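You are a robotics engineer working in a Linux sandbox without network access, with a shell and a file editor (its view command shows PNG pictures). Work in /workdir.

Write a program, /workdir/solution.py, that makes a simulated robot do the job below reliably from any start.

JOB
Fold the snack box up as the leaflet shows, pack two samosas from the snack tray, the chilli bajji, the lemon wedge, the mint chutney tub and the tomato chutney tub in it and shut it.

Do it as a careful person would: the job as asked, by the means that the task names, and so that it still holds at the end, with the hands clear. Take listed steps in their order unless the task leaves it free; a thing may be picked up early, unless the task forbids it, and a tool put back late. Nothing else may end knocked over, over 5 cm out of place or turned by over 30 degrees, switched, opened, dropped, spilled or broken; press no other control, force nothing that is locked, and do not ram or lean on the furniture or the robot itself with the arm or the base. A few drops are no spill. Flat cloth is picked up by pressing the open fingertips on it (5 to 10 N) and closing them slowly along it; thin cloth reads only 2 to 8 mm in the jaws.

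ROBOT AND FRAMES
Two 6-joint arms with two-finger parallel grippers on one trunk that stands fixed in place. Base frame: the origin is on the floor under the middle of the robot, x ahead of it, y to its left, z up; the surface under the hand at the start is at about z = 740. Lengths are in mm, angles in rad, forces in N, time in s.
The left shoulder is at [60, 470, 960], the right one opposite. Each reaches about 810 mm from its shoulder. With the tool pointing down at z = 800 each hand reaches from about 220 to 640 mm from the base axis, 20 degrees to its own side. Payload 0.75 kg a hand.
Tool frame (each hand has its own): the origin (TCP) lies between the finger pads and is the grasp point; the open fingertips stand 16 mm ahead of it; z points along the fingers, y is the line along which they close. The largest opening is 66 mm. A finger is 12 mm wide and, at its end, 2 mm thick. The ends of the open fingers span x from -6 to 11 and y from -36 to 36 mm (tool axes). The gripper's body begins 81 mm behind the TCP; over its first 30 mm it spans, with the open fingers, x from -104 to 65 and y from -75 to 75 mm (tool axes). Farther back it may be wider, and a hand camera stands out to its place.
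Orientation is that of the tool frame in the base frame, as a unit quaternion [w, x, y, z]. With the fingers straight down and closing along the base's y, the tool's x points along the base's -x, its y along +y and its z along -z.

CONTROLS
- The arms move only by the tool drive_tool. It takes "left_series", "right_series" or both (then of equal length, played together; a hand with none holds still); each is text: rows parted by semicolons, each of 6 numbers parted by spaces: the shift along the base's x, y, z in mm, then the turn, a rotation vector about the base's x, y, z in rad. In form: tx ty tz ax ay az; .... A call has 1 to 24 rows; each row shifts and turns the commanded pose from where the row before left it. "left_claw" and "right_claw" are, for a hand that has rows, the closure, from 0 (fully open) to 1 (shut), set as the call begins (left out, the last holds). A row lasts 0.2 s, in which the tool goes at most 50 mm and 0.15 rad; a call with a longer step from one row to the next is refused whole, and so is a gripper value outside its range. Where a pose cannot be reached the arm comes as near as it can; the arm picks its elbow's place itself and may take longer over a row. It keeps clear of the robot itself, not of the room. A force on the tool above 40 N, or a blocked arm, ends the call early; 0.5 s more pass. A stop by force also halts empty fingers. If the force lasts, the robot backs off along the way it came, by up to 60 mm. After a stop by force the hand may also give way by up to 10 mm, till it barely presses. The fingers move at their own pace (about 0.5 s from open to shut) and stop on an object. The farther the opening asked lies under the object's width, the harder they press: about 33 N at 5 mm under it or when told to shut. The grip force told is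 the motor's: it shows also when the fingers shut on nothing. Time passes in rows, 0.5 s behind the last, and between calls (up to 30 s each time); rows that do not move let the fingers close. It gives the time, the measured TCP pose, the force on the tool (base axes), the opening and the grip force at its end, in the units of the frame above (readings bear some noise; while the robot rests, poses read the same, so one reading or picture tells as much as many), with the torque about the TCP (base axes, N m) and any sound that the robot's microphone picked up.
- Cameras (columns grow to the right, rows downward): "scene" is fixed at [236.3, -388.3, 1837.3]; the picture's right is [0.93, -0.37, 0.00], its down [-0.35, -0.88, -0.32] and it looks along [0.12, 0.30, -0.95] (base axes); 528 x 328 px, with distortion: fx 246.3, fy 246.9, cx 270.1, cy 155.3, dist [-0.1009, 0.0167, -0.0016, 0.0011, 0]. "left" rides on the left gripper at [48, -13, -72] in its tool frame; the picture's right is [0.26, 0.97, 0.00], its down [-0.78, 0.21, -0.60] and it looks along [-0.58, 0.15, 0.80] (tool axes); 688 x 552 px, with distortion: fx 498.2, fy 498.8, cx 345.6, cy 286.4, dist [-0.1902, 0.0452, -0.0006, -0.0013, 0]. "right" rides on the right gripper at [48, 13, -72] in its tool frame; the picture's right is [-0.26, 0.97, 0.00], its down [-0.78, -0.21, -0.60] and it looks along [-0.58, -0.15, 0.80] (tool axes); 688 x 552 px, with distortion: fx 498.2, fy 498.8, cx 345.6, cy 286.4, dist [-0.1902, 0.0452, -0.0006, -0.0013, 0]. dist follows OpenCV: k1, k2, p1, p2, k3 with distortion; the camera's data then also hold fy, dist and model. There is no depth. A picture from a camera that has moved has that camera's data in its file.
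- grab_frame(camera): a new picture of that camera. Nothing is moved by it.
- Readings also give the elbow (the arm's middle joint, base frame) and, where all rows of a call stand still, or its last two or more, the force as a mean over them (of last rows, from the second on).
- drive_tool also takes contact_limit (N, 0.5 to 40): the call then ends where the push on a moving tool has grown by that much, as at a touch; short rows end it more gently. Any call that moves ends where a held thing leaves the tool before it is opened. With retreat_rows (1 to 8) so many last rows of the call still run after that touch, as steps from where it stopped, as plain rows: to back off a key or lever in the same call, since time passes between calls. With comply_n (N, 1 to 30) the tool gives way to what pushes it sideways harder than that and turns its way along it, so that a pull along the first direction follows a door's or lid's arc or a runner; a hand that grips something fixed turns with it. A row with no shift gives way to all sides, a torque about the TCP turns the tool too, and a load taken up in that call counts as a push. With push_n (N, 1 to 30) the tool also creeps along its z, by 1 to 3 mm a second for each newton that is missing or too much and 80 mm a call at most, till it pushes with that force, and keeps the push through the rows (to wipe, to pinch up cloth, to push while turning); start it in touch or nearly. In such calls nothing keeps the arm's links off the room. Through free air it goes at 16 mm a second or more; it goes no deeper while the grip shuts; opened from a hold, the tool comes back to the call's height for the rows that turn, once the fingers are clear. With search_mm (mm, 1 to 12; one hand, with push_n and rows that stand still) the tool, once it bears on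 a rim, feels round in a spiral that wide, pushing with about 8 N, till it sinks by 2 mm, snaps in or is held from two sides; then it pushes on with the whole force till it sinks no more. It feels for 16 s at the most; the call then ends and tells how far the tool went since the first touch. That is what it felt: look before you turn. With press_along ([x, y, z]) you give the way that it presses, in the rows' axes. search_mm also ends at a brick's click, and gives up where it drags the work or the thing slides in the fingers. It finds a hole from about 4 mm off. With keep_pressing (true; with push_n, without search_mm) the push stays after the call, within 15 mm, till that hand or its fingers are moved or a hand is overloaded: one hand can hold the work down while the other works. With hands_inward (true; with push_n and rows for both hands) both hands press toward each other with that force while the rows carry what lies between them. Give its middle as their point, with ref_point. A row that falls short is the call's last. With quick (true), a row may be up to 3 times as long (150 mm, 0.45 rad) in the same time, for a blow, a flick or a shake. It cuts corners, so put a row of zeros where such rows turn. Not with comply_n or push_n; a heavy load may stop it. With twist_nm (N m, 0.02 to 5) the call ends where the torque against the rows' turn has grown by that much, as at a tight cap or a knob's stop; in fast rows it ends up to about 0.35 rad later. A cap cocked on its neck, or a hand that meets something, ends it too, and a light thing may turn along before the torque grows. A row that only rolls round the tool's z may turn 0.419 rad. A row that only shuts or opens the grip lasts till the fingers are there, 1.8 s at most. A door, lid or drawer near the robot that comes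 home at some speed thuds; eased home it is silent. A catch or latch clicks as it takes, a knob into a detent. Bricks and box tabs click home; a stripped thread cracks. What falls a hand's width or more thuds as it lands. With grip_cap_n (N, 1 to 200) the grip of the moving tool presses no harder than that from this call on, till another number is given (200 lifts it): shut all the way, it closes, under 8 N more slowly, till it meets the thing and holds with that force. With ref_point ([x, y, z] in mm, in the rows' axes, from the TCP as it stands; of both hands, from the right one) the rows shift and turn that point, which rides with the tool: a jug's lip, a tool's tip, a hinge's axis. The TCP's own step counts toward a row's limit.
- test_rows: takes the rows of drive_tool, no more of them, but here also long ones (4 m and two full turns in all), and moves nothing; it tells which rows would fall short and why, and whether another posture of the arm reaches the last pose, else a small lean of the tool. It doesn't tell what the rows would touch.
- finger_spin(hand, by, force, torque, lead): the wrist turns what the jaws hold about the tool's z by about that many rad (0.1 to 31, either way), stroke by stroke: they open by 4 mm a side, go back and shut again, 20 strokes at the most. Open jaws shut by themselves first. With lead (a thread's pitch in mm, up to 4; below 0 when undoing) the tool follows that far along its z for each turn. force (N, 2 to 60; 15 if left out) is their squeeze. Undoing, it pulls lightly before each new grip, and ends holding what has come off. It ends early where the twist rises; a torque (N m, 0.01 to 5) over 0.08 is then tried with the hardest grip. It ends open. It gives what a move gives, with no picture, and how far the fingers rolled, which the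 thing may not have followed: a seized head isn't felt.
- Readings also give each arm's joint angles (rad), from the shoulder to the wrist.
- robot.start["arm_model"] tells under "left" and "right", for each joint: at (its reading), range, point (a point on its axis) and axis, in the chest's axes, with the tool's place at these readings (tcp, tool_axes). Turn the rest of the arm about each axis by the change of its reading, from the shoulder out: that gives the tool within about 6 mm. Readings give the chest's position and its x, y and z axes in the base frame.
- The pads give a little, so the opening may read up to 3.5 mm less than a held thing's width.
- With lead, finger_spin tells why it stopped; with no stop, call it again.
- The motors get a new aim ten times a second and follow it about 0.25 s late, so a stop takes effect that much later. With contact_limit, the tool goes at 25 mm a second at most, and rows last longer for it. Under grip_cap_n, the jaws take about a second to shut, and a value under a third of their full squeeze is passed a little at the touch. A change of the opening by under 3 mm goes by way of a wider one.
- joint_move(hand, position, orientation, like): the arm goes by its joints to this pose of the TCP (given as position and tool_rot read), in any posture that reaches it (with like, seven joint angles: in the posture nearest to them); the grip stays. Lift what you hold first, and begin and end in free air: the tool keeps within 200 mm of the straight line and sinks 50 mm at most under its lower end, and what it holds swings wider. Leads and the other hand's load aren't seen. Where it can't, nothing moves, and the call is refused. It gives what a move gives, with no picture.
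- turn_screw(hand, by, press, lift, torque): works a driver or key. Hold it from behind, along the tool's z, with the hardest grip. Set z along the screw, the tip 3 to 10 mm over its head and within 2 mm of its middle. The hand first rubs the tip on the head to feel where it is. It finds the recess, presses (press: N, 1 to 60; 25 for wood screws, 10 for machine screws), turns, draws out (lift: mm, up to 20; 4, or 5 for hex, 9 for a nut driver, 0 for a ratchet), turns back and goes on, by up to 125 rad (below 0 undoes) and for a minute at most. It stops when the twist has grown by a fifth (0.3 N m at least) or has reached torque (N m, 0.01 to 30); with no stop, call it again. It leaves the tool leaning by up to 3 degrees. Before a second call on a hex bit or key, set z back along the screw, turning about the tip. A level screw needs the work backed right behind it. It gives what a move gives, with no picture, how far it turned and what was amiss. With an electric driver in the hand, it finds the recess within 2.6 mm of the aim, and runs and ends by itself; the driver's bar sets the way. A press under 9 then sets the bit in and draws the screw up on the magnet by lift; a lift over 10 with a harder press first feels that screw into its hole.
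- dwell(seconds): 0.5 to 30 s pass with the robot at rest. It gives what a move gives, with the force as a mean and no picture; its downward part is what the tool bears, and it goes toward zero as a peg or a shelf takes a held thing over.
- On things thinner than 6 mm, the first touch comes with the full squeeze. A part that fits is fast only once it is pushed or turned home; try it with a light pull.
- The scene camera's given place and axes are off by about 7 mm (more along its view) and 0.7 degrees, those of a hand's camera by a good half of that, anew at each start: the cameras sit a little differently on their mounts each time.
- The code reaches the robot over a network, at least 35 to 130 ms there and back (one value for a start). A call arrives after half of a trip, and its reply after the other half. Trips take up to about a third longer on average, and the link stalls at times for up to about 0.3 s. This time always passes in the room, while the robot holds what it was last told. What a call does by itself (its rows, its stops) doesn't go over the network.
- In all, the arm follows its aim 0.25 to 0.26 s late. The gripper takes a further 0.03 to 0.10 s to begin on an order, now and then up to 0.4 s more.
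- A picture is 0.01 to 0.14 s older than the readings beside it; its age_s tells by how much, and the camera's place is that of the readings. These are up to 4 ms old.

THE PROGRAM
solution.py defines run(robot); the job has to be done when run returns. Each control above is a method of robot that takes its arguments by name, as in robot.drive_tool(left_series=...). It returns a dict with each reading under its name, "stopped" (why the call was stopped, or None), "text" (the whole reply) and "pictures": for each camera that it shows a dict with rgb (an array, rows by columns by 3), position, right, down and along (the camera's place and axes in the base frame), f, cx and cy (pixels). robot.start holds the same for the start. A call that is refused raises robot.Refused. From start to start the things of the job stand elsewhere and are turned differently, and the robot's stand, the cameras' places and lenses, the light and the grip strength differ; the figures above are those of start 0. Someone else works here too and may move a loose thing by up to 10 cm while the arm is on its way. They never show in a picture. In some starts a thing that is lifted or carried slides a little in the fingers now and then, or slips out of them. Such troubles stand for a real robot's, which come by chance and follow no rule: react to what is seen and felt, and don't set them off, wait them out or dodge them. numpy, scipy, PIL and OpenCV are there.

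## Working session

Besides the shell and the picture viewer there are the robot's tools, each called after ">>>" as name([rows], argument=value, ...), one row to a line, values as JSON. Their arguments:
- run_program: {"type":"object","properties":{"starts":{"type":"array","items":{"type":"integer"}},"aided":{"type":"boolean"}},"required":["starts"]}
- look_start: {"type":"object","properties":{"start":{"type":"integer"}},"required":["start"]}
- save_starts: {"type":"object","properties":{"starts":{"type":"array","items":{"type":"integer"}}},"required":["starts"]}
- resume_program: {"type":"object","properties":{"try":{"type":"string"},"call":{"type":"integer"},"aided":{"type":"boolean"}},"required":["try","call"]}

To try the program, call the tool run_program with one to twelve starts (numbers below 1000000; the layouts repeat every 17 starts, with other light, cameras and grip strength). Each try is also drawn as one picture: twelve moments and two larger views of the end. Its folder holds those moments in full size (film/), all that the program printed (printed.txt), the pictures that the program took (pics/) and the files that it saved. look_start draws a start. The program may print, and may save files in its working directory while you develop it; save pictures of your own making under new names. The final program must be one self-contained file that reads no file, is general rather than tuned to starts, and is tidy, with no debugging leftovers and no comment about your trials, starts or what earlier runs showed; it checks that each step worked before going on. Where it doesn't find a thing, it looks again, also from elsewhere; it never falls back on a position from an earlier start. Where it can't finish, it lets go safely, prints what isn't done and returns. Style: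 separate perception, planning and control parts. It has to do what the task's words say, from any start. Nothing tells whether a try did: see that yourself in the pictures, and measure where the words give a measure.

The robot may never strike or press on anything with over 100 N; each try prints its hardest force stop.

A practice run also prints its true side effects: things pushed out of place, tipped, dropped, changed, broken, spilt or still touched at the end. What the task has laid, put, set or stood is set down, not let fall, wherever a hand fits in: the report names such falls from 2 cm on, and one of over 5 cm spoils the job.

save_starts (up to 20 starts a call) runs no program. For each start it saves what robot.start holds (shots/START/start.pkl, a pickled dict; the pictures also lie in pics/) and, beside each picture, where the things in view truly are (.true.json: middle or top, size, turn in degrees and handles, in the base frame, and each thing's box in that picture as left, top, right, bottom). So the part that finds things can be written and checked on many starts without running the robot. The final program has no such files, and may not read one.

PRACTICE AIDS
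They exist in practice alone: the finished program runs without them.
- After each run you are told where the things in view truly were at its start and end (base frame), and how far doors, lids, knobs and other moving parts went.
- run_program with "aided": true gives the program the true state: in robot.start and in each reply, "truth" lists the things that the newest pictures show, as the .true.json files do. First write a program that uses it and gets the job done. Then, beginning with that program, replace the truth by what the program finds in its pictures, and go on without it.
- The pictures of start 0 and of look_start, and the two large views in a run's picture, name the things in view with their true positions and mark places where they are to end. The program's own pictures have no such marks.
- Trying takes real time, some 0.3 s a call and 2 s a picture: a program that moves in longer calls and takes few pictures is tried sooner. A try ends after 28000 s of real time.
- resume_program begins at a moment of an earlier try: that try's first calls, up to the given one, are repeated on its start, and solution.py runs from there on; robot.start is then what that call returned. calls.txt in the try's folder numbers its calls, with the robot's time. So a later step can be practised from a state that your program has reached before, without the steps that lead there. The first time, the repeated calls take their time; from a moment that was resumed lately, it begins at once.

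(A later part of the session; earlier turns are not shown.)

```bash
cd /workdir; cat src/a_geometry.py src/b_perception.py
```

```text
"""Fold a roll-end snack box, pack it and shut it with two soft arms.

The file has five parts: geometry (arms, cameras, the box), perception, control,
planning (poses and paths) and the job itself.  Lengths are in mm, angles in rad
unless a name or a comment says degrees.
"""
from itertools import product

import cv2
import numpy as np
from scipy.ndimage import map_coordinates
from scipy.spatial import ConvexHull
from scipy.spatial.transform import Rotation

# ======================================================================================
# Geometry
# ======================================================================================

HANDS = ("left", "right")
SIDE = {"left": -1, "right": 1}
OTHER = {"left": "right", "right": "left"}
TABLE_Z = 740.0
EX, EY, EZ = np.eye(3)
rad = np.radians


class Trouble(Exception):
    """A step that could not be done."""


def vec(*values):
    return np.array(values, float)


def unit(v):
    return np.asarray(v, float) / np.linalg.norm(v)


def wrap(angle):
    return (angle + np.pi) % (2 * np.pi) - np.pi


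def rot_y(a):
    c, s = np.cos(a), np.sin(a)
    return np.array([[c, 0, s], [0, 1.0, 0], [-s, 0, c]])


def rot_z(a):
    c, s = np.cos(a), np.sin(a)
    return np.array([[c, -s, 0], [s, c, 0], [0, 0, 1.0]])


def rot(rotvec):
    return cv2.Rodrigues(np.asarray(rotvec, float))[0]


def rotvec(R):
    return Rotation.from_matrix(R).as_rotvec()


def frame(R=None, p=(0, 0, 0)):
    T = np.eye(4)
    if R is not None:
        T[:3, :3] = R
    T[:3, 3] = p
    return T


def inverse(T):
    return frame(T[:3, :3].T, -T[:3, :3].T @ T[:3, 3])


def apply(T, points):
    return np.asarray(points, float) @ T[:3, :3].T + T[:3, 3]


def turned_about(point, turn):
    R = rot(turn)
    return frame(R, point - R @ point)


def step_between(A, B):
    """Shift and rotation vector, in base axes, that take pose A to pose B."""
    return B[:3, 3] - A[:3, 3], rotvec(B[:3, :3] @ A[:3, :3].T)


def blend(A, B, u):
    shift, turn = step_between(A, B)
    return frame(rot(turn * u) @ A[:3, :3], A[:3, 3] + shift * u)


# ---- arms ----------------------------------------------------------------------------

UPPER_ARM = vec(60, 0, 300)
FOREARM = 300.0
WRIST_TO_TCP = 200.0
OPEN = 66.0                     # largest opening of the jaws
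TIP = vec(3.5, 0, 16)           # the middle between the fingertips, in the tool frame


def shoulder(hand):
    return vec(60, -470 * SIDE[hand], 960)


def arm_chain(hand, q):
    """Tool pose, and a point and the axis of each of the six joints."""
    s = SIDE[hand]
    waist = rot_z(s * q[0])
    upper = waist @ rot_y(q[1])
    fore = upper @ rot_y(q[2])
    rolled = fore @ rot_z(s * q[3])
    pitched = rolled @ rot_y(q[4])
    R = pitched @ rot_z(s * q[5])
    top = shoulder(hand)
    elbow = top + upper @ UPPER_ARM
    wrist = elbow + fore[:, 2] * FOREARM
    points = np.array([top, top, elbow, wrist, wrist, wrist])
    axes = np.array([s * EZ, waist[:, 1], waist[:, 1], s * fore[:, 2], rolled[:, 1],
                     s * pitched[:, 2]])
    return frame(R, wrist + R[:, 2] * WRIST_TO_TCP), points, axes


def forward(hand, q):
    return arm_chain(hand, q)[0]


def joints_for(hand, T):
    """Joint angles for a tool pose (elbow up, wrist not flipped), or None out of reach."""
    s = SIDE[hand]
    wrist = T[:3, 3] - WRIST_TO_TCP * T[:3, 2] - shoulder(hand)
    heading, out = np.arctan2(wrist[1], wrist[0]), np.hypot(wrist[0], wrist[1])
    upper, skew = np.linalg.norm(UPPER_ARM), np.arctan2(UPPER_ARM[0], UPPER_ARM[2])
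    c = (wrist @ wrist - upper ** 2 - FOREARM ** 2) / (2 * upper * FOREARM)
    if abs(c) > 1:
        return None
    bend = np.arccos(c)
    lift = np.arctan2(out, wrist[2]) - np.arctan2(FOREARM * np.sin(bend), upper + FOREARM * c)
    M = (rot_z(heading) @ rot_y(lift + bend)).T @ T[:3, :3]
    return vec(s * heading, lift - skew, bend + skew, s * np.arctan2(M[1, 2], M[0, 2]),
               np.arccos(np.clip(M[2, 2], -1, 1)), s * np.arctan2(M[2, 1], -M[2, 0]))


# ---- hands ---------------------------------------------------------------------------

def block(x, y, z):
    return np.array([(a, b, c) for a in x for b in y for c in z], float)


FINGER = vec((8.7, 0, 16), (8.7, 2, 16), (-1, 0, 16), (-1, 2, 16), (17, 4, -24), (17, 19.5, -24),
             (-21, 5.5, -40), (-21, 26, -40), (-30, 8, -62), (15, 30, -48))
CARRIAGE = block((-25, 25), (6, 32), (-72, -46))
PALM = [block((-19, 19), (-75, 75), (-95, -72)), block((-37, 31), (-40, 40), (-95, -72)),
        block((-65, 20), (-22, 22), (-135, -95)), block((-116, -65), (-24, 24), (-135, -93)),
        block((20, 65), (-24, 24), (-92, -66)), block((-32, 32), (-32, 32), (-225, -130))]
HULLS = [ConvexHull(piece).equations for piece in [FINGER, CARRIAGE] + PALM]
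Q_LOW = vec(-3.0, -1.75, 0.14, -2.9, 0.25, -3.0)
Q_HIGH = vec(3.0, 1.17, 3.0, 2.9, 2.1, 3.0)


def hand_corners(opening):
    jaw = np.vstack([FINGER, CARRIAGE]) + [0, opening / 2, 0]
    return np.vstack([jaw, jaw * [1, -1, 1]] + PALM)


def hand_distances(T, opening, points):
    """Distances, a little short near corners, from points to the fingers and to the rest."""
    local = apply(inverse(T), points)
    jaw = np.c_[local[:, 0], abs(local[:, 1]) - opening / 2, local[:, 2]]
    gaps = [((jaw if i < 2 else local) @ hull[:, :3].T + hull[:, 3]).max(1)
            for i, hull in enumerate(HULLS)]
    return gaps[0], np.min(gaps[1:], 0)


def body_clearance(T, opening):
    """How far the hand stays from the space that the robot keeps free round its own base."""
    corners = apply(T, hand_corners(opening))
    return np.maximum(corners[:, 0] - 185, corners[:, 2] - 828).min()


# ---- cameras -------------------------------------------------------------------------

class Lens:
    def __init__(self, picture):
        self.focal = vec(picture["f"], picture.get("fy", picture["f"]))
        self.centre = vec(picture["cx"], picture["cy"])
        self.dist = np.asarray(picture.get("dist", np.zeros(5)), float)
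        self.size = vec(*picture["rgb"].shape[1::-1])
        self.field = np.linalg.norm(self.rays([[0, 0], self.size])[:, :2], axis=1).max()

    def pixels(self, Q):
        """Pixels of points given in the camera's frame."""
        depth = np.maximum(Q[..., 2], 1e-3)
        x, y = Q[..., 0] / depth, Q[..., 1] / depth
        k1, k2, p1, p2, k3 = self.dist
        r2 = np.minimum(x * x + y * y, 2.5)
        scale = 1 + r2 * (k1 + r2 * (k2 + r2 * k3))
        u = x * scale + 2 * p1 * x * y + p2 * (r2 + 2 * x * x)
        v = y * scale + 2 * p2 * x * y + p1 * (r2 + 2 * y * y)
        return np.stack([u, v], -1) * self.focal + self.centre

    def rays(self, pixels):
        K = np.array([[self.focal[0], 0, self.centre[0]], [0, self.focal[1], self.centre[1]],
                      [0, 0, 1]])
        flat = cv2.undistortPointsIter(np.asarray(pixels, float).reshape(-1, 1, 2), K, self.dist,
                                       None, None, (cv2.TERM_CRITERIA_COUNT, 15, 0))[:, 0]
        return np.c_[flat, np.ones(len(flat))]

    def shows(self, Q, margin=4):
        uv = self.pixels(Q)
        return ((Q[..., 2] > 10) & (np.hypot(Q[..., 0], Q[..., 1]) < self.field * Q[..., 2])
                & (uv > margin).all(-1) & (uv < self.size - 1 - margin).all(-1))


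def given_camera_pose(picture):
    u, _, v = np.linalg.svd(np.array([picture["right"], picture["down"], picture["along"]]).T)
    return frame(u @ v, picture["position"])


# ---- the box -------------------------------------------------------------------------
# Box frame: origin on the table under the middle of the floor panel, x toward the front
# (the double wall), z up.  A name ending in + or - is the panel on that side in y.

CARD = 2.9
HALF = 96.6                     # from the middle of the floor to its creases
WALL = 48.2


class Panel:
    """A flat piece of the blank; its outline begins and ends at its crease."""

    def __init__(self, parent, outline, creased=()):
        self.parent = parent
        self.outline = np.array(outline, float)
        self.creased = creased          # outline segments that carry another panel
        a, b = self.outline[0], self.outline[-1]
        self.pivot = np.r_[(a + b) / 2, CARD / 2]
        along = np.r_[unit(b - a), 0]
        out = np.cross(EZ, along)
        self.out = out * np.sign(out[:2] @ (self.outline.mean(0) - a))
        self.axis = np.cross(self.out, EZ)


def _both_halves(half):
    return list(half) + [(x, -y) for x, y in reversed(half)]


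def _blank():
    panels = {
        "floor": Panel(None, _both_halves([(-HALF, HALF), (HALF, HALF)]), (0, 1, 2)),
        "front": Panel("floor", _both_halves([(HALF, HALF), (144.6, HALF)]), (1,)),
        "top": Panel("front", _both_halves([(144.6, 94), (151.5, 94)]), (1,)),
        "inner": Panel("top", _both_halves([(151.5, 94), (195.4, 91.1), (195.4, 69),
                                            (198.3, 67.5), (198.3, 36.5), (195.4, 35)])),
        "back": Panel("floor", _both_halves([(-HALF, HALF), (-144.8, HALF)]), (1,)),
        "lid": Panel("back", _both_halves([(-144.8, 92.1), (-327.9, 92.1)]), (0, 1, 2)),
        "flap": Panel("lid", _both_halves([(-327.9, 87), (-366.9, 75.4)])),
    }
    for sign, s in (("+", 1), ("-", -1)):
        def mirrored(points):
            return [(x, s * y) for x, y in points]
        panels["side" + sign] = Panel("floor", mirrored(
            [(93.3, HALF), (93.3, 144.9), (-93.3, 144.9), (-93.3, HALF)]), (0, 2))
        panels["front ear" + sign] = Panel("side" + sign, mirrored(
            [(93.3, 98.5), (151.2, 98.5), (151.2, 133), (131.3, 142.9), (93.3, 142.9)]))
        panels["back ear" + sign] = Panel("side" + sign, mirrored(
            [(-93.3, 99), (-150.3, 99), (-150.3, 132.8), (-130, 142.9), (-93.3, 142.9)]))
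        panels["wing" + sign] = Panel("lid", mirrored(
            [(-151.5, 92.1), (-153.2, 98.2), (-158.8, 107.3), (-168, 116), (-180, 123.6),
             (-195.3, 132), (-305.7, 132), (-321.1, 92.1)]))
    return panels


PANELS = _blank()
CREASES = [name for name in PANELS if name != "floor"]
SLOTS = [np.array([(85.7, 34 * s), (90.2, 34 * s), (90.2, 70 * s), (85.7, 70 * s)])
         for s in (1, -1)]


def panel_frames(base, angles):
    """For each panel, the transform from its flat place in the box frame to where it is."""
    frames = {"floor": base}
    for name in CREASES:
        panel = PANELS[name]
        frames[name] = frames[panel.parent] @ turned_about(panel.pivot,
                                                           panel.axis * angles.get(name, 0.0))
    return frames


def lineage(name):
    return [] if name == "floor" else [name] + lineage(PANELS[name].parent)


def inside_polygon(points, polygon):
    a, b = polygon, np.roll(polygon, -1, 0)
    x, y = points[:, :1], points[:, 1:2]
    rise = np.where(b[:, 1] == a[:, 1], 1e-9, b[:, 1] - a[:, 1])
    cross = a[:, 0] + (y - a[:, 1]) * (b[:, 0] - a[:, 0]) / rise
    return (((a[:, 1] > y) != (b[:, 1] > y)) & (x < cross)).sum(1) % 2 == 1


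def ray_hits(frames, origin, directions):
    """Distances, in units of each direction, to every panel (inf where it is missed)."""
    hits = np.full((len(frames), len(directions)), np.inf)
    for i, (name, T) in enumerate(frames.items()):
        start = apply(inverse(T), origin)
        d = directions @ T[:3, :3]
        face = CARD if start[2] > CARD / 2 else 0.0
        t = (face - start[2]) / np.where(abs(d[:, 2]) < 1e-9, 1e-9, d[:, 2])
        ok = (t > 0) & inside_polygon(start[:2] + d[:, :2] * t[:, None], PANELS[name].outline)
        hits[i, ok] = t[ok]
    return hits


# ======================================================================================
# Perception
# ======================================================================================

class View:
    """One picture, with the maps that the fits use."""

    def __init__(self, camera, picture, q=None, opening=OPEN):
        self.camera, self.q, self.opening = camera, q, opening
        self.lens = Lens(picture)
        self.rgb = np.asarray(picture["rgb"])
        smooth = cv2.GaussianBlur(self.rgb.astype(np.float32), (0, 0), 0.8)
        self.smooth = smooth
        self.tan = np.log((smooth[..., 0] + 25) / (smooth[..., 2] + 25))
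        self.light = np.log(smooth.mean(2) + 25)
        size = 3 if camera == "scene" else 9
        dark = (smooth.max(2) < 62) & (self.tan < 0.3)
        dark = cv2.morphologyEx(dark.astype(np.uint8), cv2.MORPH_OPEN, np.ones((size, size)))
        self.hidden = cv2.dilate(dark, np.ones((size + 2, size + 2)))


def sample(image, pixels, order=1):
    return map_coordinates(image, [pixels[..., 1], pixels[..., 0]], order=order, mode="nearest")


def strongest_steps(response, count):
    """Sub-pixel places (from the middle) and heights of the highest peaks in each row."""
    middle = response[:, 1:-1]
    peaks = np.where((middle >= response[:, :-2]) & (middle > response[:, 2:]), middle, 0)
    best = np.argsort(-peaks, axis=1)[:, :count]
    a, b, c = (np.take_along_axis(response, best + k, 1) for k in (0, 1, 2))
    place = best + 1 - response.shape[1] // 2 + np.clip(
        0.5 * (a - c) / np.minimum(a - 2 * b + c, -1e-9), -0.5, 0.5)
    return place, np.take_along_axis(peaks, best, 1)


def nominal_mount(hand):
    s = SIDE[hand]
    along = unit([-0.5775, -0.153 * s, 0.802])
    right = vec(-0.256 * s, 0.9667, 0)
    right = unit(right - along * (along @ right))
    return frame(np.array([right, np.cross(along, right), along]).T, [48.4, 12.8 * s, -72.3])


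def finger_edges(opening):
    """Points on the fingers' outlines (tool frame), directions along them and into them."""
    points, along, into = [], [], []
    for s in (-1, 1):
        def at(x, y, z):
            return vec(x, s * (opening / 2 + y), z)
        for a, b, first, last in ((at(-1.05, 0, 16), at(-21.15, 5.5, -40), 0.1, 0.9),
                                  (at(8.7, 2, 16), at(16.05, 17.5, -20), 0.06, 0.75),
                                  (at(8.7, 0, 16), at(-1.05, 0, 16), 0.2, 0.8)):
            for u in np.linspace(first, last, 10):
                p = a + u * (b - a)
                points.append(p)
                along.append(unit(b - a))
                into.append(at(2, 2 + 0.15 * (16 - p[2]), p[2] - 6) - p)
    return np.array(points), np.array(along), np.array(into)


def outline_samples(spacing):
    """Points along the cut edges of the blank: panel, flat place, outward direction, weight."""
    rows = []
    shapes = [(name, p.outline, [i for i in range(len(p.outline) - 1) if i not in p.creased], 1)
              for name, p in PANELS.items()] + [("floor", slot, range(4), -1) for slot in SLOTS]
    for name, outline, segments, solid in shapes:
        for i in segments:
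            a, b = outline[i], outline[(i + 1) % len(outline)]
            length = np.linalg.norm(b - a)
            if length < 8:
                continue
            out = vec(b[1] - a[1], a[0] - b[0]) / length
            if inside_polygon(((a + b) / 2 + out * 0.5)[None], outline)[0] == (solid > 0):
                out = -out
            count = max(2, int(length / spacing))
            for u in np.linspace(2.5 / length, 1 - 2.5 / length, count):
                rows.append((name, a + u * (b - a), out, min(1.0, 4 / count)))
    names, places, outs, weights = zip(*rows)
    return np.array(names), np.array(places), np.array(outs), np.array(weights)


EDGE_PANEL, EDGE_PLACE, EDGE_OUT, EDGE_WEIGHT = outline_samples(6.0)


class World:
    """A Kalman filter over the box, its creases, the arms' errors and the cameras' mounts."""

    LOCAL = vec(0.8, 0.8, 0.8, 0.003, 0.003, 0.003)     # what the arm model leaves unexplained

    def __init__(self, scene_picture):
        spreads = {"box": [300, 300, 3], "scene": [7, 7, 10, 0.012, 0.012, 0.012]}
        for hand in HANDS:
            spreads[hand, "joints"] = rad([1, 1, 1, 2.5, 2.5, 3])
            spreads[hand, "stand"] = [1.5, 1.5, 1.2, 0.002, 0.002, 0.002]
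            spreads[hand, "local"] = self.LOCAL
            spreads[hand, "mount"] = [3.5, 3.5, 3.5, 0.005, 0.005, 0.005]
        spreads.update({name: [1e-4] for name in CREASES})
        self.at, first = {}, 0
        for key, spread in spreads.items():
            self.at[key] = slice(first, first + len(spread))
            first += len(spread)
        self.x = np.zeros(first)
        self.P = np.diag(np.concatenate(list(spreads.values())) ** 2)
        self.scene = given_camera_pose(scene_picture)
        self.last_seen_from = {}

    # ---- what the state says ---------------------------------------------------------

    def _nudge(self, key):
        v = self.x[self.at[key]]
        return frame(rot(v[3:]), v[:3])

    def _stand(self, hand):
        middle = frame(p=(420, 0, TABLE_Z))
        return middle @ self._nudge((hand, "stand")) @ inverse(middle)

    def box(self):
        x, y, yaw = self.x[self.at["box"]]
        return frame(rot_z(yaw), (x, y, TABLE_Z))

    def angle(self, name):
        return self.x[self.at[name]][0]

    def angles(self):
        return {name: self.angle(name) for name in CREASES}

    def frames(self):
        return panel_frames(self.box(), self.angles())

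    def spread(self, key):
        return np.sqrt(np.diag(self.P)[self.at[key]])

    def tool(self, hand, q):
        """Where the tool truly is when the joints read q."""
        return (self._stand(hand) @ forward(hand, q + self.x[self.at[hand, "joints"]])
                @ self._nudge((hand, "local")))

    def readings_for(self, hand, T):
        """What the joints read when the tool truly is at T (None out of reach)."""
        q = joints_for(hand, inverse(self._stand(hand)) @ T @ inverse(self._nudge((hand, "local"))))
        return None if q is None else q - self.x[self.at[hand, "joints"]]

    def mount(self, hand):
        v, nominal = self.x[self.at[hand, "mount"]], nominal_mount(hand)
        return frame(rot(v[3:]) @ nominal[:3, :3], nominal[:3, 3] + v[:3])

    def camera(self, view):
        if view.camera == "scene":
            v = self.x[self.at["scene"]]
            return frame(rot(v[3:]) @ self.scene[:3, :3], self.scene[:3, 3] + v[:3])
        return self.tool(view.camera, view.q) @ self.mount(view.camera)

    # ---- changes that the robot knows of ---------------------------------------------

    def assume(self, key, value, spread):
        at = self.at[key]
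        self.x[at] = value
        self.P[at, :] = 0
        self.P[:, at] = 0
        self.P[at, at] = np.diag(np.atleast_1d(spread) ** 2.0)

    def loosen(self, key, spread):
        self.P[self.at[key], self.at[key]] += np.diag(np.atleast_1d(spread) ** 2.0)

    def _arm_moved(self, view):
        T, before = forward(view.camera, view.q), self.last_seen_from.get(view.camera)
        self.last_seen_from[view.camera] = T
        if before is not None:
            shift, turn = step_between(before, T)
            keep = 0.95 * np.exp(-np.linalg.norm(shift) / 200 - np.linalg.norm(turn))
            at = self.at[view.camera, "local"]
            self.x[at] *= keep
            self.P[at, :] *= keep
            self.P[:, at] *= keep
            self.loosen((view.camera, "local"), self.LOCAL * np.sqrt(1 - keep ** 2))

    # ---- derivatives -----------------------------------------------------------------

    def _camera_jacobian(self, view, points, gradient):
        """Change of gradient . (point as the camera sees it) with each state."""
        J = np.zeros((len(points), len(self.x)))

        def rigid(key, centre, axes):
            J[:, self.at[key]] = -np.c_[gradient @ axes, np.cross(points - centre, gradient) @ axes]

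        eye = self.camera(view)[:3, 3]
        if view.camera == "scene":
            rigid("scene", eye, np.eye(3))
            return J
        hand = view.camera
        tool, joints, axes = arm_chain(hand, view.q + self.x[self.at[hand, "joints"]])
        rigid((hand, "stand"), vec(420, 0, TABLE_Z), np.eye(3))
        rigid((hand, "local"), tool[:3, 3], tool[:3, :3])
        rigid((hand, "mount"), eye, tool[:3, :3])
        J[:, self.at[hand, "joints"]] = -np.array(
            [np.cross(points - p, gradient) @ a for p, a in zip(joints, axes)]).T
        return J

    def _box_jacobian(self, frames, panels, points, gradient):
        J = np.zeros((len(points), len(self.x)))
        J[:, self.at["box"]] = np.c_[gradient[:, :2],
                                     np.cross(points - frames["floor"][:3, 3], gradient)[:, 2]]
        for name in set(panels):
            rows = panels == name
            for crease in lineage(name):
                T, panel = frames[crease], PANELS[crease]
                J[rows, self.at[crease].start] = (
                    np.cross(points[rows] - apply(T, panel.pivot), gradient[rows])
                    @ (T[:3, :3] @ panel.axis))
        return J

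    # ---- fitting edges ---------------------------------------------------------------

    def _fit(self, measure, widest):
        """Iterated update from edge searches; gives the last search and which points agree."""
        x0, P0 = self.x.copy(), self.P.copy()
        found = None
        for reach in [r for r in (60, 40, 26, 16, 10, 6, 4) if r <= widest]:
            found = measure(P0, reach)
            if found is None:
                self.x = x0
                return None, None
            J, places, heights, noise, weight = (found[k] for k in
                                                 ("J", "places", "heights", "noise", "weight"))
            start = self.x.copy()
            for tolerance in (reach / 2, reach / 4, reach / 6):
                miss = places - (J @ (self.x - start))[:, None]
                scale = np.maximum(noise, tolerance)[:, None]
                belief = heights / (1 + (miss / scale) ** 2)
                pick = belief.argmax(1)[:, None]
                w = weight * np.take_along_axis(belief, pick, 1)[:, 0] / scale[:, 0] ** 2
                target = np.take_along_axis(places, pick, 1)[:, 0] + J @ (start - x0)
                P = np.linalg.solve(np.eye(len(x0)) + P0 @ (J.T * w) @ J, P0)
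                self.x = x0 + P @ (J.T @ (w * target))
        self.P = (P + P.T) / 2
        miss = abs(places - (J @ (self.x - start))[:, None])
        return found, ((miss < 2 * noise[:, None]) & (heights > 0.3)).any(1)

    @staticmethod
    def _across(view, Q, along, outward):
        """Pixels of edge points (camera frame), outward normals and their gradients."""
        uv = view.lens.pixels(Q)
        tangent = view.lens.pixels(Q + 0.3 * along) - uv
        normal = np.c_[-tangent[:, 1], tangent[:, 0]]
        normal /= np.maximum(np.linalg.norm(normal, axis=1, keepdims=True), 1e-9)
        side = (normal * (view.lens.pixels(Q + 0.3 * outward) - uv)).sum(1)
        normal *= np.where(side < 0, -1, 1)[:, None]
        gradient = np.array([((view.lens.pixels(Q + 0.1 * e) - uv) * normal).sum(1) / 0.1
                             for e in np.eye(3)]).T
        return uv, normal, gradient

    def see_fingers(self, view):
        """Find the camera's place on the hand from the fingers' outlines; gives the share seen."""
        hand = view.camera
        points, along, into = finger_edges(view.opening)

        def measure(_, reach):
            C = self.mount(hand)
            R = C[:3, :3]
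            uv, normal, gradient = self._across(view, apply(inverse(C), points), along @ R, -into @ R)
            line = uv[:, None] + np.arange(-reach, reach + 1)[None, :, None] * normal[:, None]
            profile = sample(view.light, line)
            darkest = np.percentile(sample(view.light, uv - 0.0 * normal), 10)
            response = np.gradient(profile, axis=1) * (np.roll(profile, 3, 1) < darkest + 0.7)
            places, heights = strongest_steps(response, 3)
            gradient = gradient @ R.T
            J = np.zeros((len(points), len(self.x)))
            J[:, self.at[hand, "mount"]] = -np.c_[gradient, np.cross(points - C[:3, 3], gradient)]
            return dict(J=J, places=places, heights=np.clip(heights / 0.1 - 0.3, 0, 1),
                        noise=np.full(len(points), 0.6), weight=np.full(len(points), 0.3))

        _, agree = self._fit(measure, 60)
        return agree.mean()

    def _own_fingers(self, view):
        """Mask of the part of a hand's picture that its own fingers cover."""
        mask = np.zeros(view.light.shape, np.uint8)
        to_camera = inverse(self.mount(view.camera))
        for s in (-1, 1):
            corners = FINGER * [1, s, 1] + [0, s * view.opening / 2, 0]
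            pairs = (corners[:, None] + corners[None]).reshape(-1, 3) / 2
            uv = view.lens.pixels(apply(to_camera, pairs))
            cv2.fillConvexPoly(mask, cv2.convexHull(np.clip(uv, -2000, 2000).astype(np.int32)), 1)
        return cv2.dilate(mask, np.ones((9, 9)))

    def _box_edges(self, view, frames):
        """The cut edges that this view should show, each on the face turned to the camera."""
        C = self.camera(view)
        eye = C[:3, 3]
        points, outward, along = (np.zeros((len(EDGE_PANEL), 3)) for _ in range(3))
        facing = np.zeros(len(EDGE_PANEL))
        for name, T in frames.items():
            rows = EDGE_PANEL == name
            count = rows.sum()
            height = apply(inverse(T), eye)[2] - CARD / 2
            points[rows] = apply(T, np.c_[EDGE_PLACE[rows], np.full(count, CARD * (height > 0))])
            outward[rows] = np.c_[EDGE_OUT[rows], np.zeros(count)] @ T[:3, :3].T
            along[rows] = np.cross(T[:3, 2], outward[rows])
            facing[rows] = abs(height) / np.linalg.norm(points[rows] - eye, axis=1)
        Q = apply(inverse(C), points)
        ok = view.lens.shows(Q) & (facing > 0.12)
        ok[ok] = ray_hits(frames, eye, (points - 0.3 * outward - eye)[ok]).min(0) > 1 - 2 / Q[ok, 2]
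        R = C[:3, :3]
        uv, normal, gradient = self._across(view, Q[ok], along[ok] @ R, outward[ok] @ R)
        if not ok.any():
            return None
        beyond = view.lens.rays(uv + normal * (3 * view.lens.focal[0] / Q[ok, 2:] + 1)) @ R.T
        on_card = np.isfinite(ray_hits(frames, eye, beyond).min(0))
        return dict(panels=EDGE_PANEL[ok], points=points[ok], uv=uv, normal=normal,
                    gradient=gradient @ R.T, on_card=on_card, weight=EDGE_WEIGHT[ok],
                    depth=Q[ok, 2])

    def see_box(self, view):
        """Update from one picture; gives, for each panel, the edge points sought and found."""
        hidden = view.hidden
        if view.camera != "scene":
            self._arm_moved(view)
            hidden = hidden | self._own_fingers(view)

        def measure(P0, reach):
            frames = self.frames()
            e = self._box_edges(view, frames)
            if e is None:
                return None
            J = (self._camera_jacobian(view, e["points"], e["gradient"])
                 + self._box_jacobian(frames, e["panels"], e["points"], e["gradient"]))
            offsets = np.arange(-reach, reach + 1)
            line = e["uv"][:, None] + offsets[None, :, None] * e["normal"][:, None]
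            free = (sample(hidden, line, 0) == 0) & (line > 1).all(2) & (line < view.lens.size - 2).all(2)
            tan_drop = -np.gradient(sample(view.tan, line), axis=1) / 0.06
            light_step = abs(np.gradient(sample(view.light, line), axis=1)) / 0.05
            response = np.where(e["on_card"][:, None], light_step * (reach <= 6), tan_drop)
            expected = np.sqrt(((J @ P0) * J).sum(1))
            response *= free & (abs(offsets) <= 3.5 * expected[:, None] + 4)
            places, heights = strongest_steps(response, 3)
            noise = np.hypot(0.4, np.where(e["on_card"], 0.8, 0.4) * view.lens.focal[0] / e["depth"])
            clear = free[:, max(0, reach - 3):reach + 4].all(1)
            e.update(J=J, places=places, heights=np.clip(heights - 0.4, 0, 1), noise=noise,
                     weight=e["weight"] * np.where(e["on_card"], 0.3, 1), clear=clear)
            return e

        found, agree = self._fit(measure, 10 if view.camera == "scene" else 60)
        view.edges, view.agree = found, agree
        if found is None:
            return {}
        sought = found["clear"] & ~found["on_card"]
        return {name: (int((sought & (found["panels"] == name)).sum()),
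                       int((sought & agree & (found["panels"] == name)).sum()))
                for name in PANELS}


def find_blank(world, view):
    """Coarse place (x, y, yaw) of the flat blank in the scene picture, and how well it fits."""
    cell = 5.0
    X, Y = np.meshgrid(np.arange(-250, 1150, cell), np.arange(-900, 900, cell))
    Q = apply(inverse(world.camera(view)), np.stack([X, Y, np.full(X.shape, TABLE_Z + CARD)], -1))
    uv = view.lens.pixels(Q)
    seen = view.lens.shows(Q, 1) & (sample(view.hidden, uv, 0) == 0)
    tan = sample(view.tan, uv)
    near = seen & (abs(X - 450) < 220) & (abs(Y) < 420)
    low, high = np.percentile(tan[near], [15, 92])
    evidence = (np.clip((tan - (low + high) / 2) / (high - low) * 4, -1, 1) * seen).astype(np.float32)
    best, half = (-np.inf, None), 84
    for yaw in rad(np.arange(0, 360, 3)):
        shape = np.zeros((2 * half + 1,) * 2, np.uint8)
        for panel in PANELS.values():
            corners = panel.outline @ rot_z(yaw)[:2, :2].T / cell + half
            cv2.fillPoly(shape, [np.round(corners * 16).astype(np.int32)], 1, shift=4)
        ring = cv2.dilate(shape, np.ones((9, 9))) - shape
        rim = shape - cv2.erode(shape, np.ones((9, 9)))
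        template = (0.3 * shape + rim - 1.3 * ring).astype(np.float32)
        score = cv2.matchTemplate(evidence, template / abs(template).sum(), cv2.TM_CCORR)
        row, col = np.unravel_index(score.argmax(), score.shape)
        if score[row, col] > best[0]:
            best = score[row, col], vec(X[0, col + half], Y[row + half, 0], wrap(yaw))
    return best[1], best[0]
```

```bash
cd /workdir; cat src/c_control.py src/d_planning.py
```

```text
# ======================================================================================
# Control
# ======================================================================================

STIFFNESS = vec(76, 265, 227, 33, 60, 10.4)          # of the joints, N m per rad
SAG = rad([0, 0.168, 0.205, 0.8, 0.765, 0])         # per N m of the arm's weight
PLAY = rad([0.29, 0.093, 0.4, 0.1, 0.05, 0.2])      # how far a joint trails its aim by friction
PLAY_UNDER_LOAD = rad([0, 0.092, 0, 0, 0, 0])       # and how that grows, per N m
ROW_TIME, MOST_ROWS = 0.2, 24


def joint_loads(hand, q, push):
    """Torques on the joints from the arm's weight, and from exerting push at the fingertips."""
    T, points, axes = arm_chain(hand, q)
    top, elbow, wrist = points[1:4]
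    masses = [(0.79, top + (elbow - top) * 0.62, 2), (0.32, elbow + (wrist - elbow) * 0.35, 3),
              (0.41, elbow + (wrist - elbow) * 0.83, 4), (0.715, wrist + T[:3, 2] * 99, 6)]
    weight = np.zeros(6)
    for mass, centre, joints in masses:
        weight[:joints] -= 9.81e-3 * mass * np.cross(axes, centre - points)[:joints, 2]
    return weight, -(np.cross(apply(T, TIP) - points, push) * axes).sum(1) / 1000


class Arm:
    """Leads one soft arm along true poses, making up for its joints' sag, friction and errors."""

    def __init__(self, rig, hand):
        self.rig, self.world, self.hand = rig, rig.world, hand
        self.read(rig.robot.start)
        self.start_afresh()

    def start_afresh(self):
        """At the start and after a stop, the motors' aim is about where the arm stands."""
        self.goal = self.q.copy()                   # where the joints should be
        self.aim = forward(self.hand, self.q)       # what the motors were last told
        self.push = np.zeros(3)                     # force that the fingertips should exert
        self.trend = np.zeros(6)                    # the way each joint last went
        self.trust = 0                              # how often the aim has been checked

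    def read(self, reply):
        hand = self.hand
        w, x, y, z = reply[hand + "_tool_rot"]
        angles = np.delete(np.array(reply[hand + "_joint angles"], float), 2)
        T = frame(Rotation.from_quat([x, y, z, w]).as_matrix(), reply[hand + "_position"])
        q = joints_for(hand, T)
        self.q = angles if q is None or abs(q - angles).max() > 0.2 else q
        self.opening = float(reply[hand + "_gripper_width"])
        self.squeeze = float(reply[hand + "_grip_force"])

    def pose(self):
        return self.world.tool(self.hand, self.q)

    def target(self):
        return self.world.tool(self.hand, self.goal)

    def tip(self):
        return apply(self.pose(), TIP)

    def lag(self):
        """How far the fingertips are from where they should be."""
        return apply(self.target(), TIP) - self.tip()

    def exerted(self):
        """The force that the fingertips exert, reckoned from how far the joints trail."""
        J = np.array([joint_loads(self.hand, self.q, e)[1] / STIFFNESS for e in np.eye(3)]).T
        return self.push + np.linalg.lstsq(J, self.q - self.goal, rcond=None)[0]

    def through(self, stations, speed=200, push=None, claw=None):
        """A move through joint readings; push is a force, or one for each station."""
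        pushes = np.broadcast_to(np.zeros(3) if push is None else push, (len(stations), 3))
        states, cost = [np.r_[self.goal, self.push]], [0.0]
        T = forward(self.hand, self.goal)
        for state in np.c_[np.array(stations), pushes]:
            first = states[-1]
            for u in np.linspace(0, 1, int(abs(state - first)[:6].max() / 0.03) + 2)[1:]:
                states.append(first + (state - first) * u)
                change = states[-1] - states[-2]
                before, T = T, forward(self.hand, states[-1][:6])
                shift, turn = step_between(before, T)
                cost.append(cost[-1] + 1e-6 + max(
                    np.linalg.norm(shift) / (speed * ROW_TIME),
                    np.linalg.norm(turn) / min(0.12, 0.03 + speed * 0.0008),
                    abs(change[:6]).max() / 0.16, np.linalg.norm(change[6:]) / 3.0))
        return Move(self, np.array(states), np.array(cost), claw, speed > 45)

    def along(self, poses, speed=50, push=None, claw=None):
        """A move through true poses in straight lines."""
        stations, pushes = [], []
        wanted = np.broadcast_to(np.zeros(3) if push is None else push, (len(poses), 3))
        before, first = self.target(), self.push
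        for T, last in zip(poses, wanted):
            shift, turn = step_between(before, T)
            count = int(max(np.linalg.norm(shift) / 12, np.linalg.norm(turn) / 0.08)) + 1
            for u in np.linspace(0, 1, count + 1)[1:]:
                stations.append(self.world.readings_for(self.hand, blend(before, T, u)))
                pushes.append(first + (last - first) * u)
            before, first = T, last
        if any(q is None for q in stations):
            raise Trouble("a pose is out of the %s arm's reach" % self.hand)
        return self.through(stations, speed, np.array(pushes), claw)

    def row(self, q, push):
        """The row that brings the joints to q with this push."""
        weight, load = joint_loads(self.hand, q, push)
        before = joint_loads(self.hand, self.goal, self.push)[1]
        play = PLAY + PLAY_UNDER_LOAD * abs(weight + load)
        change = q - self.goal - (load - before) / STIFFNESS
        self.trend = np.clip(self.trend + change / (0.1 * play), -1, 1)
        aim = forward(self.hand, q - SAG * weight - load / STIFFNESS + self.trend * play)
        row = np.concatenate(step_between(self.aim, aim))
        self.aim, self.goal, self.push = aim, q, push
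        return " ".join("%.5f" % v for v in row)

    def follow(self, poses, speed=50, push=None, claw=None, **options):
        return self.rig.play(self.along(poses, speed, push, claw), **options)

    def grip(self, opening, **options):
        return self.rig.play(self.through([self.goal], push=self.push, claw=opening), **options)

    def learn(self):
        """In free air, whatever keeps the tool off its goal is an error in the aim on record."""
        gain = max(1 / (1 + self.trust), 0.4)
        shift, turn = step_between(forward(self.hand, self.goal), forward(self.hand, self.q))
        self.aim = frame(rot(gain * turn) @ self.aim[:3, :3], self.aim[:3, 3] + gain * shift)
        self.goal = self.goal + gain * (self.q - self.goal)
        self.trust += 1

    def settle(self, T, within=1.0, tries=3):
        """Bring the tool to a pose in free air."""
        for _ in range(tries):
            self.learn()
            if np.linalg.norm(self.tip() - apply(T, TIP)) < within:
                break
            self.follow([T], 40)

    def look(self):
        picture = self.rig.robot.grab_frame(camera=self.hand)["pictures"][self.hand]
        q = joints_for(self.hand, given_camera_pose(picture) @ inverse(nominal_mount(self.hand)))
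        return View(self.hand, picture, self.q if q is None else q, self.opening)


class Move:
    """Joint goals and pushes of one arm, with the number of rows that each may be reached in."""

    def __init__(self, arm, states, cost, claw, brisk):
        self.arm, self.states, self.cost, self.claw, self.brisk = arm, states, cost, claw, brisk

    def row(self, share):
        state = np.array([np.interp(share * self.cost[-1], self.cost, c) for c in self.states.T])
        return self.arm.row(state[:6], state[6:])


class Rig:
    """Both arms."""

    def __init__(self, robot, world):
        self.robot, self.world = robot, world
        self.arms = {hand: Arm(self, hand) for hand in HANDS}

    def play(self, *moves, **options):
        """Play moves together; brisk ones begin and end softly."""
        count = int(np.ceil(max(move.cost[-1] for move in moves)))
        marks = np.arange(1.0, count + 1)
        if count > 1 and any(move.brisk for move in moves):
            marks = np.r_[0.35, marks[:-1], count - vec(0.45, 0.15, 0)]
        for move in moves:
            if move.claw is not None:
                options[move.arm.hand + "_claw"] = float(np.clip(1 - move.claw / OPEN, 0, 1))
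        for chunk in np.array_split(marks / count, -(-len(marks) // MOST_ROWS)):
            series = {move.arm.hand + "_series": ";".join(move.row(share) for share in chunk)
                      for move in moves}
            reply = self.robot.drive_tool(**series, **options)
            for arm in self.arms.values():
                arm.read(reply)
            if reply["stopped"] or "short by" in reply["text"]:
                for move in moves:
                    move.arm.start_afresh()
                raise Trouble("an arm was held up (%s)" % (reply["stopped"] or "out of reach"))


# ======================================================================================
# Planning
# ======================================================================================

TAPER = rad(5.6)                # the fingers' inner faces recede from the tips by this angle


def _panel_cloud(outline):
    rim = [np.linspace(a, b, int(np.linalg.norm(b - a) / 7) + 2)[:-1]
           for a, b in zip(outline, np.roll(outline, -1, 0))]
    low, high = outline.min(0), outline.max(0)
    grid = np.mgrid[low[0] + 7:high[0]:14, low[1] + 7:high[1]:14].reshape(2, -1).T
    flat = np.vstack(rim + [grid[inside_polygon(grid, outline)]])
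    return np.c_[flat, np.full(len(flat), CARD / 2)]


PANEL_CLOUDS = {name: _panel_cloud(panel.outline) for name, panel in PANELS.items()}


def box_cloud(frames):
    return np.vstack([apply(T, PANEL_CLOUDS[name]) for name, T in frames.items()])


def hand_cloud(T, opening):
    jaw = [piece + [0, opening / 2, 0] for piece in (FINGER, CARRIAGE)]
    pieces = jaw + [piece * [1, -1, 1] for piece in jaw] + PALM
    return apply(T, np.vstack([(piece[:, None] + piece[None])[np.triu_indices(len(piece))] / 2
                               for piece in pieces]))


def oriented(z, y):
    """Tool axes with the fingers along z, closing as nearly along y as can be."""
    z = unit(z)
    y = unit(y - z * (z @ y))
    return np.array([np.cross(y, z), y, z]).T


def leaning(heading, lean=0.0, roll=0.0):
    """Tool axes with the fingers leaning from straight down toward a heading."""
    return rot_z(heading) @ rot_y(np.pi - lean) @ rot_z(roll)


def placed(point, R, own=TIP):
    """The pose that puts a point of the tool at a point in the room."""
    return frame(R, point - R @ own)


def shifted(T, shift):
    return frame(T[:3, :3], T[:3, 3] + shift)


def drawn_back(T, distance):
    return shifted(T, -distance * T[:3, 2])


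def crease_frame(frames, name, along=0.0):
    """A frame on a panel's crease: x along it, y out along the panel, z the way it folds."""
    panel = PANELS[name]
    return frames[name] @ frame(np.array([panel.axis, panel.out, EZ]).T,
                                panel.pivot + panel.axis * along)


def width_of(name):
    panel = PANELS[name]
    return ((panel.outline - panel.pivot[:2]) @ panel.out[:2]).max()


def kept_angle(deepest):
    """The angle that a crease springs back to after a fold this deep was held a while."""
    return max(0.0, min(deepest - rad(17), 0.63 * deepest - rad(5)))


def crease_moment(angle, kept):
    """The moment, in N mm, that a long crease takes on the way up from where it rests."""
    most = np.interp(angle, rad([17, 36, 60, 90]), [520, 380, 240, 170])
    return most * np.clip((angle - kept) / (rad(17) + 0.55 * kept), 0, 1)


class Bite:
    """A way to have a flap between the jaws.

    The leading finger's tip bears on the flap near its crease and the trailing finger on its
    free edge, so that turning the hand bends the crease without pushing the box away.
    """

    def __init__(self, name, along, lead, slant, flip, gap=8.0):
        self.name, self.along, self.lead, self.slant, self.flip = name, along, lead, slant, flip
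        self.width, self.gap = width_of(name), gap
        self.opening = ((self.width - gap) * np.sin(lead - TAPER) + CARD * np.cos(lead))

    def crease(self, frames):
        return crease_frame(frames, self.name, self.along)

    def axes(self, lead, slant=None):
        across = vec(0, -np.sin(lead), np.cos(lead))
        return (rot(across * (self.slant if slant is None else slant))
                @ oriented(-vec(0, np.cos(lead), np.sin(lead)), across * self.flip))

    def trailing_tip(self, opening):
        return TIP - [0, self.flip * opening / 2, 0]

    def holding(self, frames, opening=None, clear=0.0):
        """The pose with the flap in the jaws; if they are wider, the trailing finger stays."""
        R = self.axes(self.lead)
        tip = vec(0, self.gap, CARD / 2) - self.flip * R[:, 1] * (self.opening + clear)
        return self.crease(frames) @ placed(tip, R, self.trailing_tip(opening or self.opening))

    def pinching(self, frames):
        """The pose with the flap between the shut jaws."""
        return self.crease(frames) @ placed(vec(0, self.gap, 0), self.axes(0.0))

    def pushing(self, frames, lead, overlap, clear=0.0):
        """The pose in which the open jaws' trailing finger bears on the flap from outside."""
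        slope = max(0.0, lead - TAPER)
        R = self.axes(lead)
        tip = vec(0, self.width - overlap * np.cos(slope), -CARD / 2 - overlap * np.sin(slope))
        return self.crease(frames) @ placed(tip - self.flip * R[:, 1] * clear, R,
                                            self.trailing_tip(OPEN))


class Planner:
    """Judges poses and finds ways between them."""

    def __init__(self, rig):
        self.rig, self.world = rig, rig.world
        self.fixtures = np.zeros((0, 3))            # points on things that stand about

    def other_arm(self, hand):
        arm = self.rig.arms[OTHER[hand]]
        _, joints, _ = arm_chain(arm.hand, arm.goal)
        forearm = np.linspace(joints[2], joints[3], 8)[:, None] + 35 * np.vstack([np.eye(3), -np.eye(3)])
        return np.vstack([hand_cloud(arm.target(), arm.opening), forearm.reshape(-1, 3)])

    def everything(self, hand):
        return np.vstack([box_cloud(self.world.frames()), self.fixtures, self.other_arm(hand)])

    def room(self, hand, poses, opening, avoid=None, touch=None):
        """The least room, in mm, along these poses: to the joints' limits and to things.

        The whole hand has to keep off the points in avoid, all but the fingers off those in touch.
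        """
        least, before = 60.0, None
        for T in poses:
            q = self.world.readings_for(hand, T)
            if q is None or (before is not None and abs(q - before).max() > 1.6):
                return -100.0
            before = q
            least = min(least, 120 * np.minimum(q - Q_LOW, Q_HIGH - q).min(),
                        2 * body_clearance(forward(hand, q), opening),
                        apply(T, np.vstack(PALM))[:, 2].min() - TABLE_Z)
            if avoid is not None and len(avoid):
                least = min(least, np.min(hand_distances(T, opening, avoid)))
            if touch is not None:
                least = min(least, 2 * hand_distances(T, opening, touch)[1].min())
        return least

    @staticmethod
    def best(choices, score, what):
        """The choice with the highest score, which has to be positive."""
        top, choice = max(((score(c), c) for c in choices), key=lambda pair: pair[0])
        if top <= 0:
            raise Trouble("found no way to %s (%.0f)" % (what, top))
        return choice

    def _raised(self, hand, T, height):
        inward = unit((shoulder(hand) - T[:3, 3]) * [1, 1, 0])
        for share in (0, 0.4, 0.8, 1.3):
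            q = self.world.readings_for(hand, shifted(T, height * (EZ + share * inward)))
            if q is not None and (q > Q_LOW).all() and (q < Q_HIGH).all():
                return q
        return None

    def route(self, arm, T, opening):
        """Joint stations that take the hand to a pose through free air."""
        hand, points = arm.hand, self.everything(arm.hand)
        end = self.world.readings_for(hand, T)
        if end is None:
            raise Trouble("a pose is out of the %s arm's reach" % hand)

        def clearance(q):
            pose = self.world.tool(hand, q)
            return min(min(np.min(hand_distances(pose, w, points)),
                           apply(pose, hand_corners(w))[:, 2].min() - TABLE_Z,
                           3 * body_clearance(forward(hand, q), w)) for w in {arm.opening, opening})

        def spare(stations):
            path = np.vstack([np.linspace(a, b, int(abs(b - a).max() / 0.06) + 2)[1:]
                              for a, b in zip([arm.goal] + stations, stations)])
            off = [abs(path - q).max(1) * 60 + gap - 2 for q, gap in ends]
            return min(clearance(q) - min(20, a, b) for q, a, b in zip(path, *off))

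        ends = [(q, clearance(q)) for q in (arm.goal, end)]
        start, top = arm.target(), (-np.inf, None)
        for first, second in ((0, 0), (0, 50), (50, 0), (50, 50), (0, 110), (110, 0), (110, 110),
                              (180, 180), (260, 260)):
            stations = [self._raised(hand, pose, h) for pose, h in ((start, first), (T, second)) if h]
            if all(q is not None for q in stations):
                top = max(top, (spare(stations + [end]), stations + [end]), key=lambda pair: pair[0])
                if top[0] >= 0:
                    break
        if top[0] < -14:
            raise Trouble("found no free way for the %s hand" % hand)
        return top[1]
```

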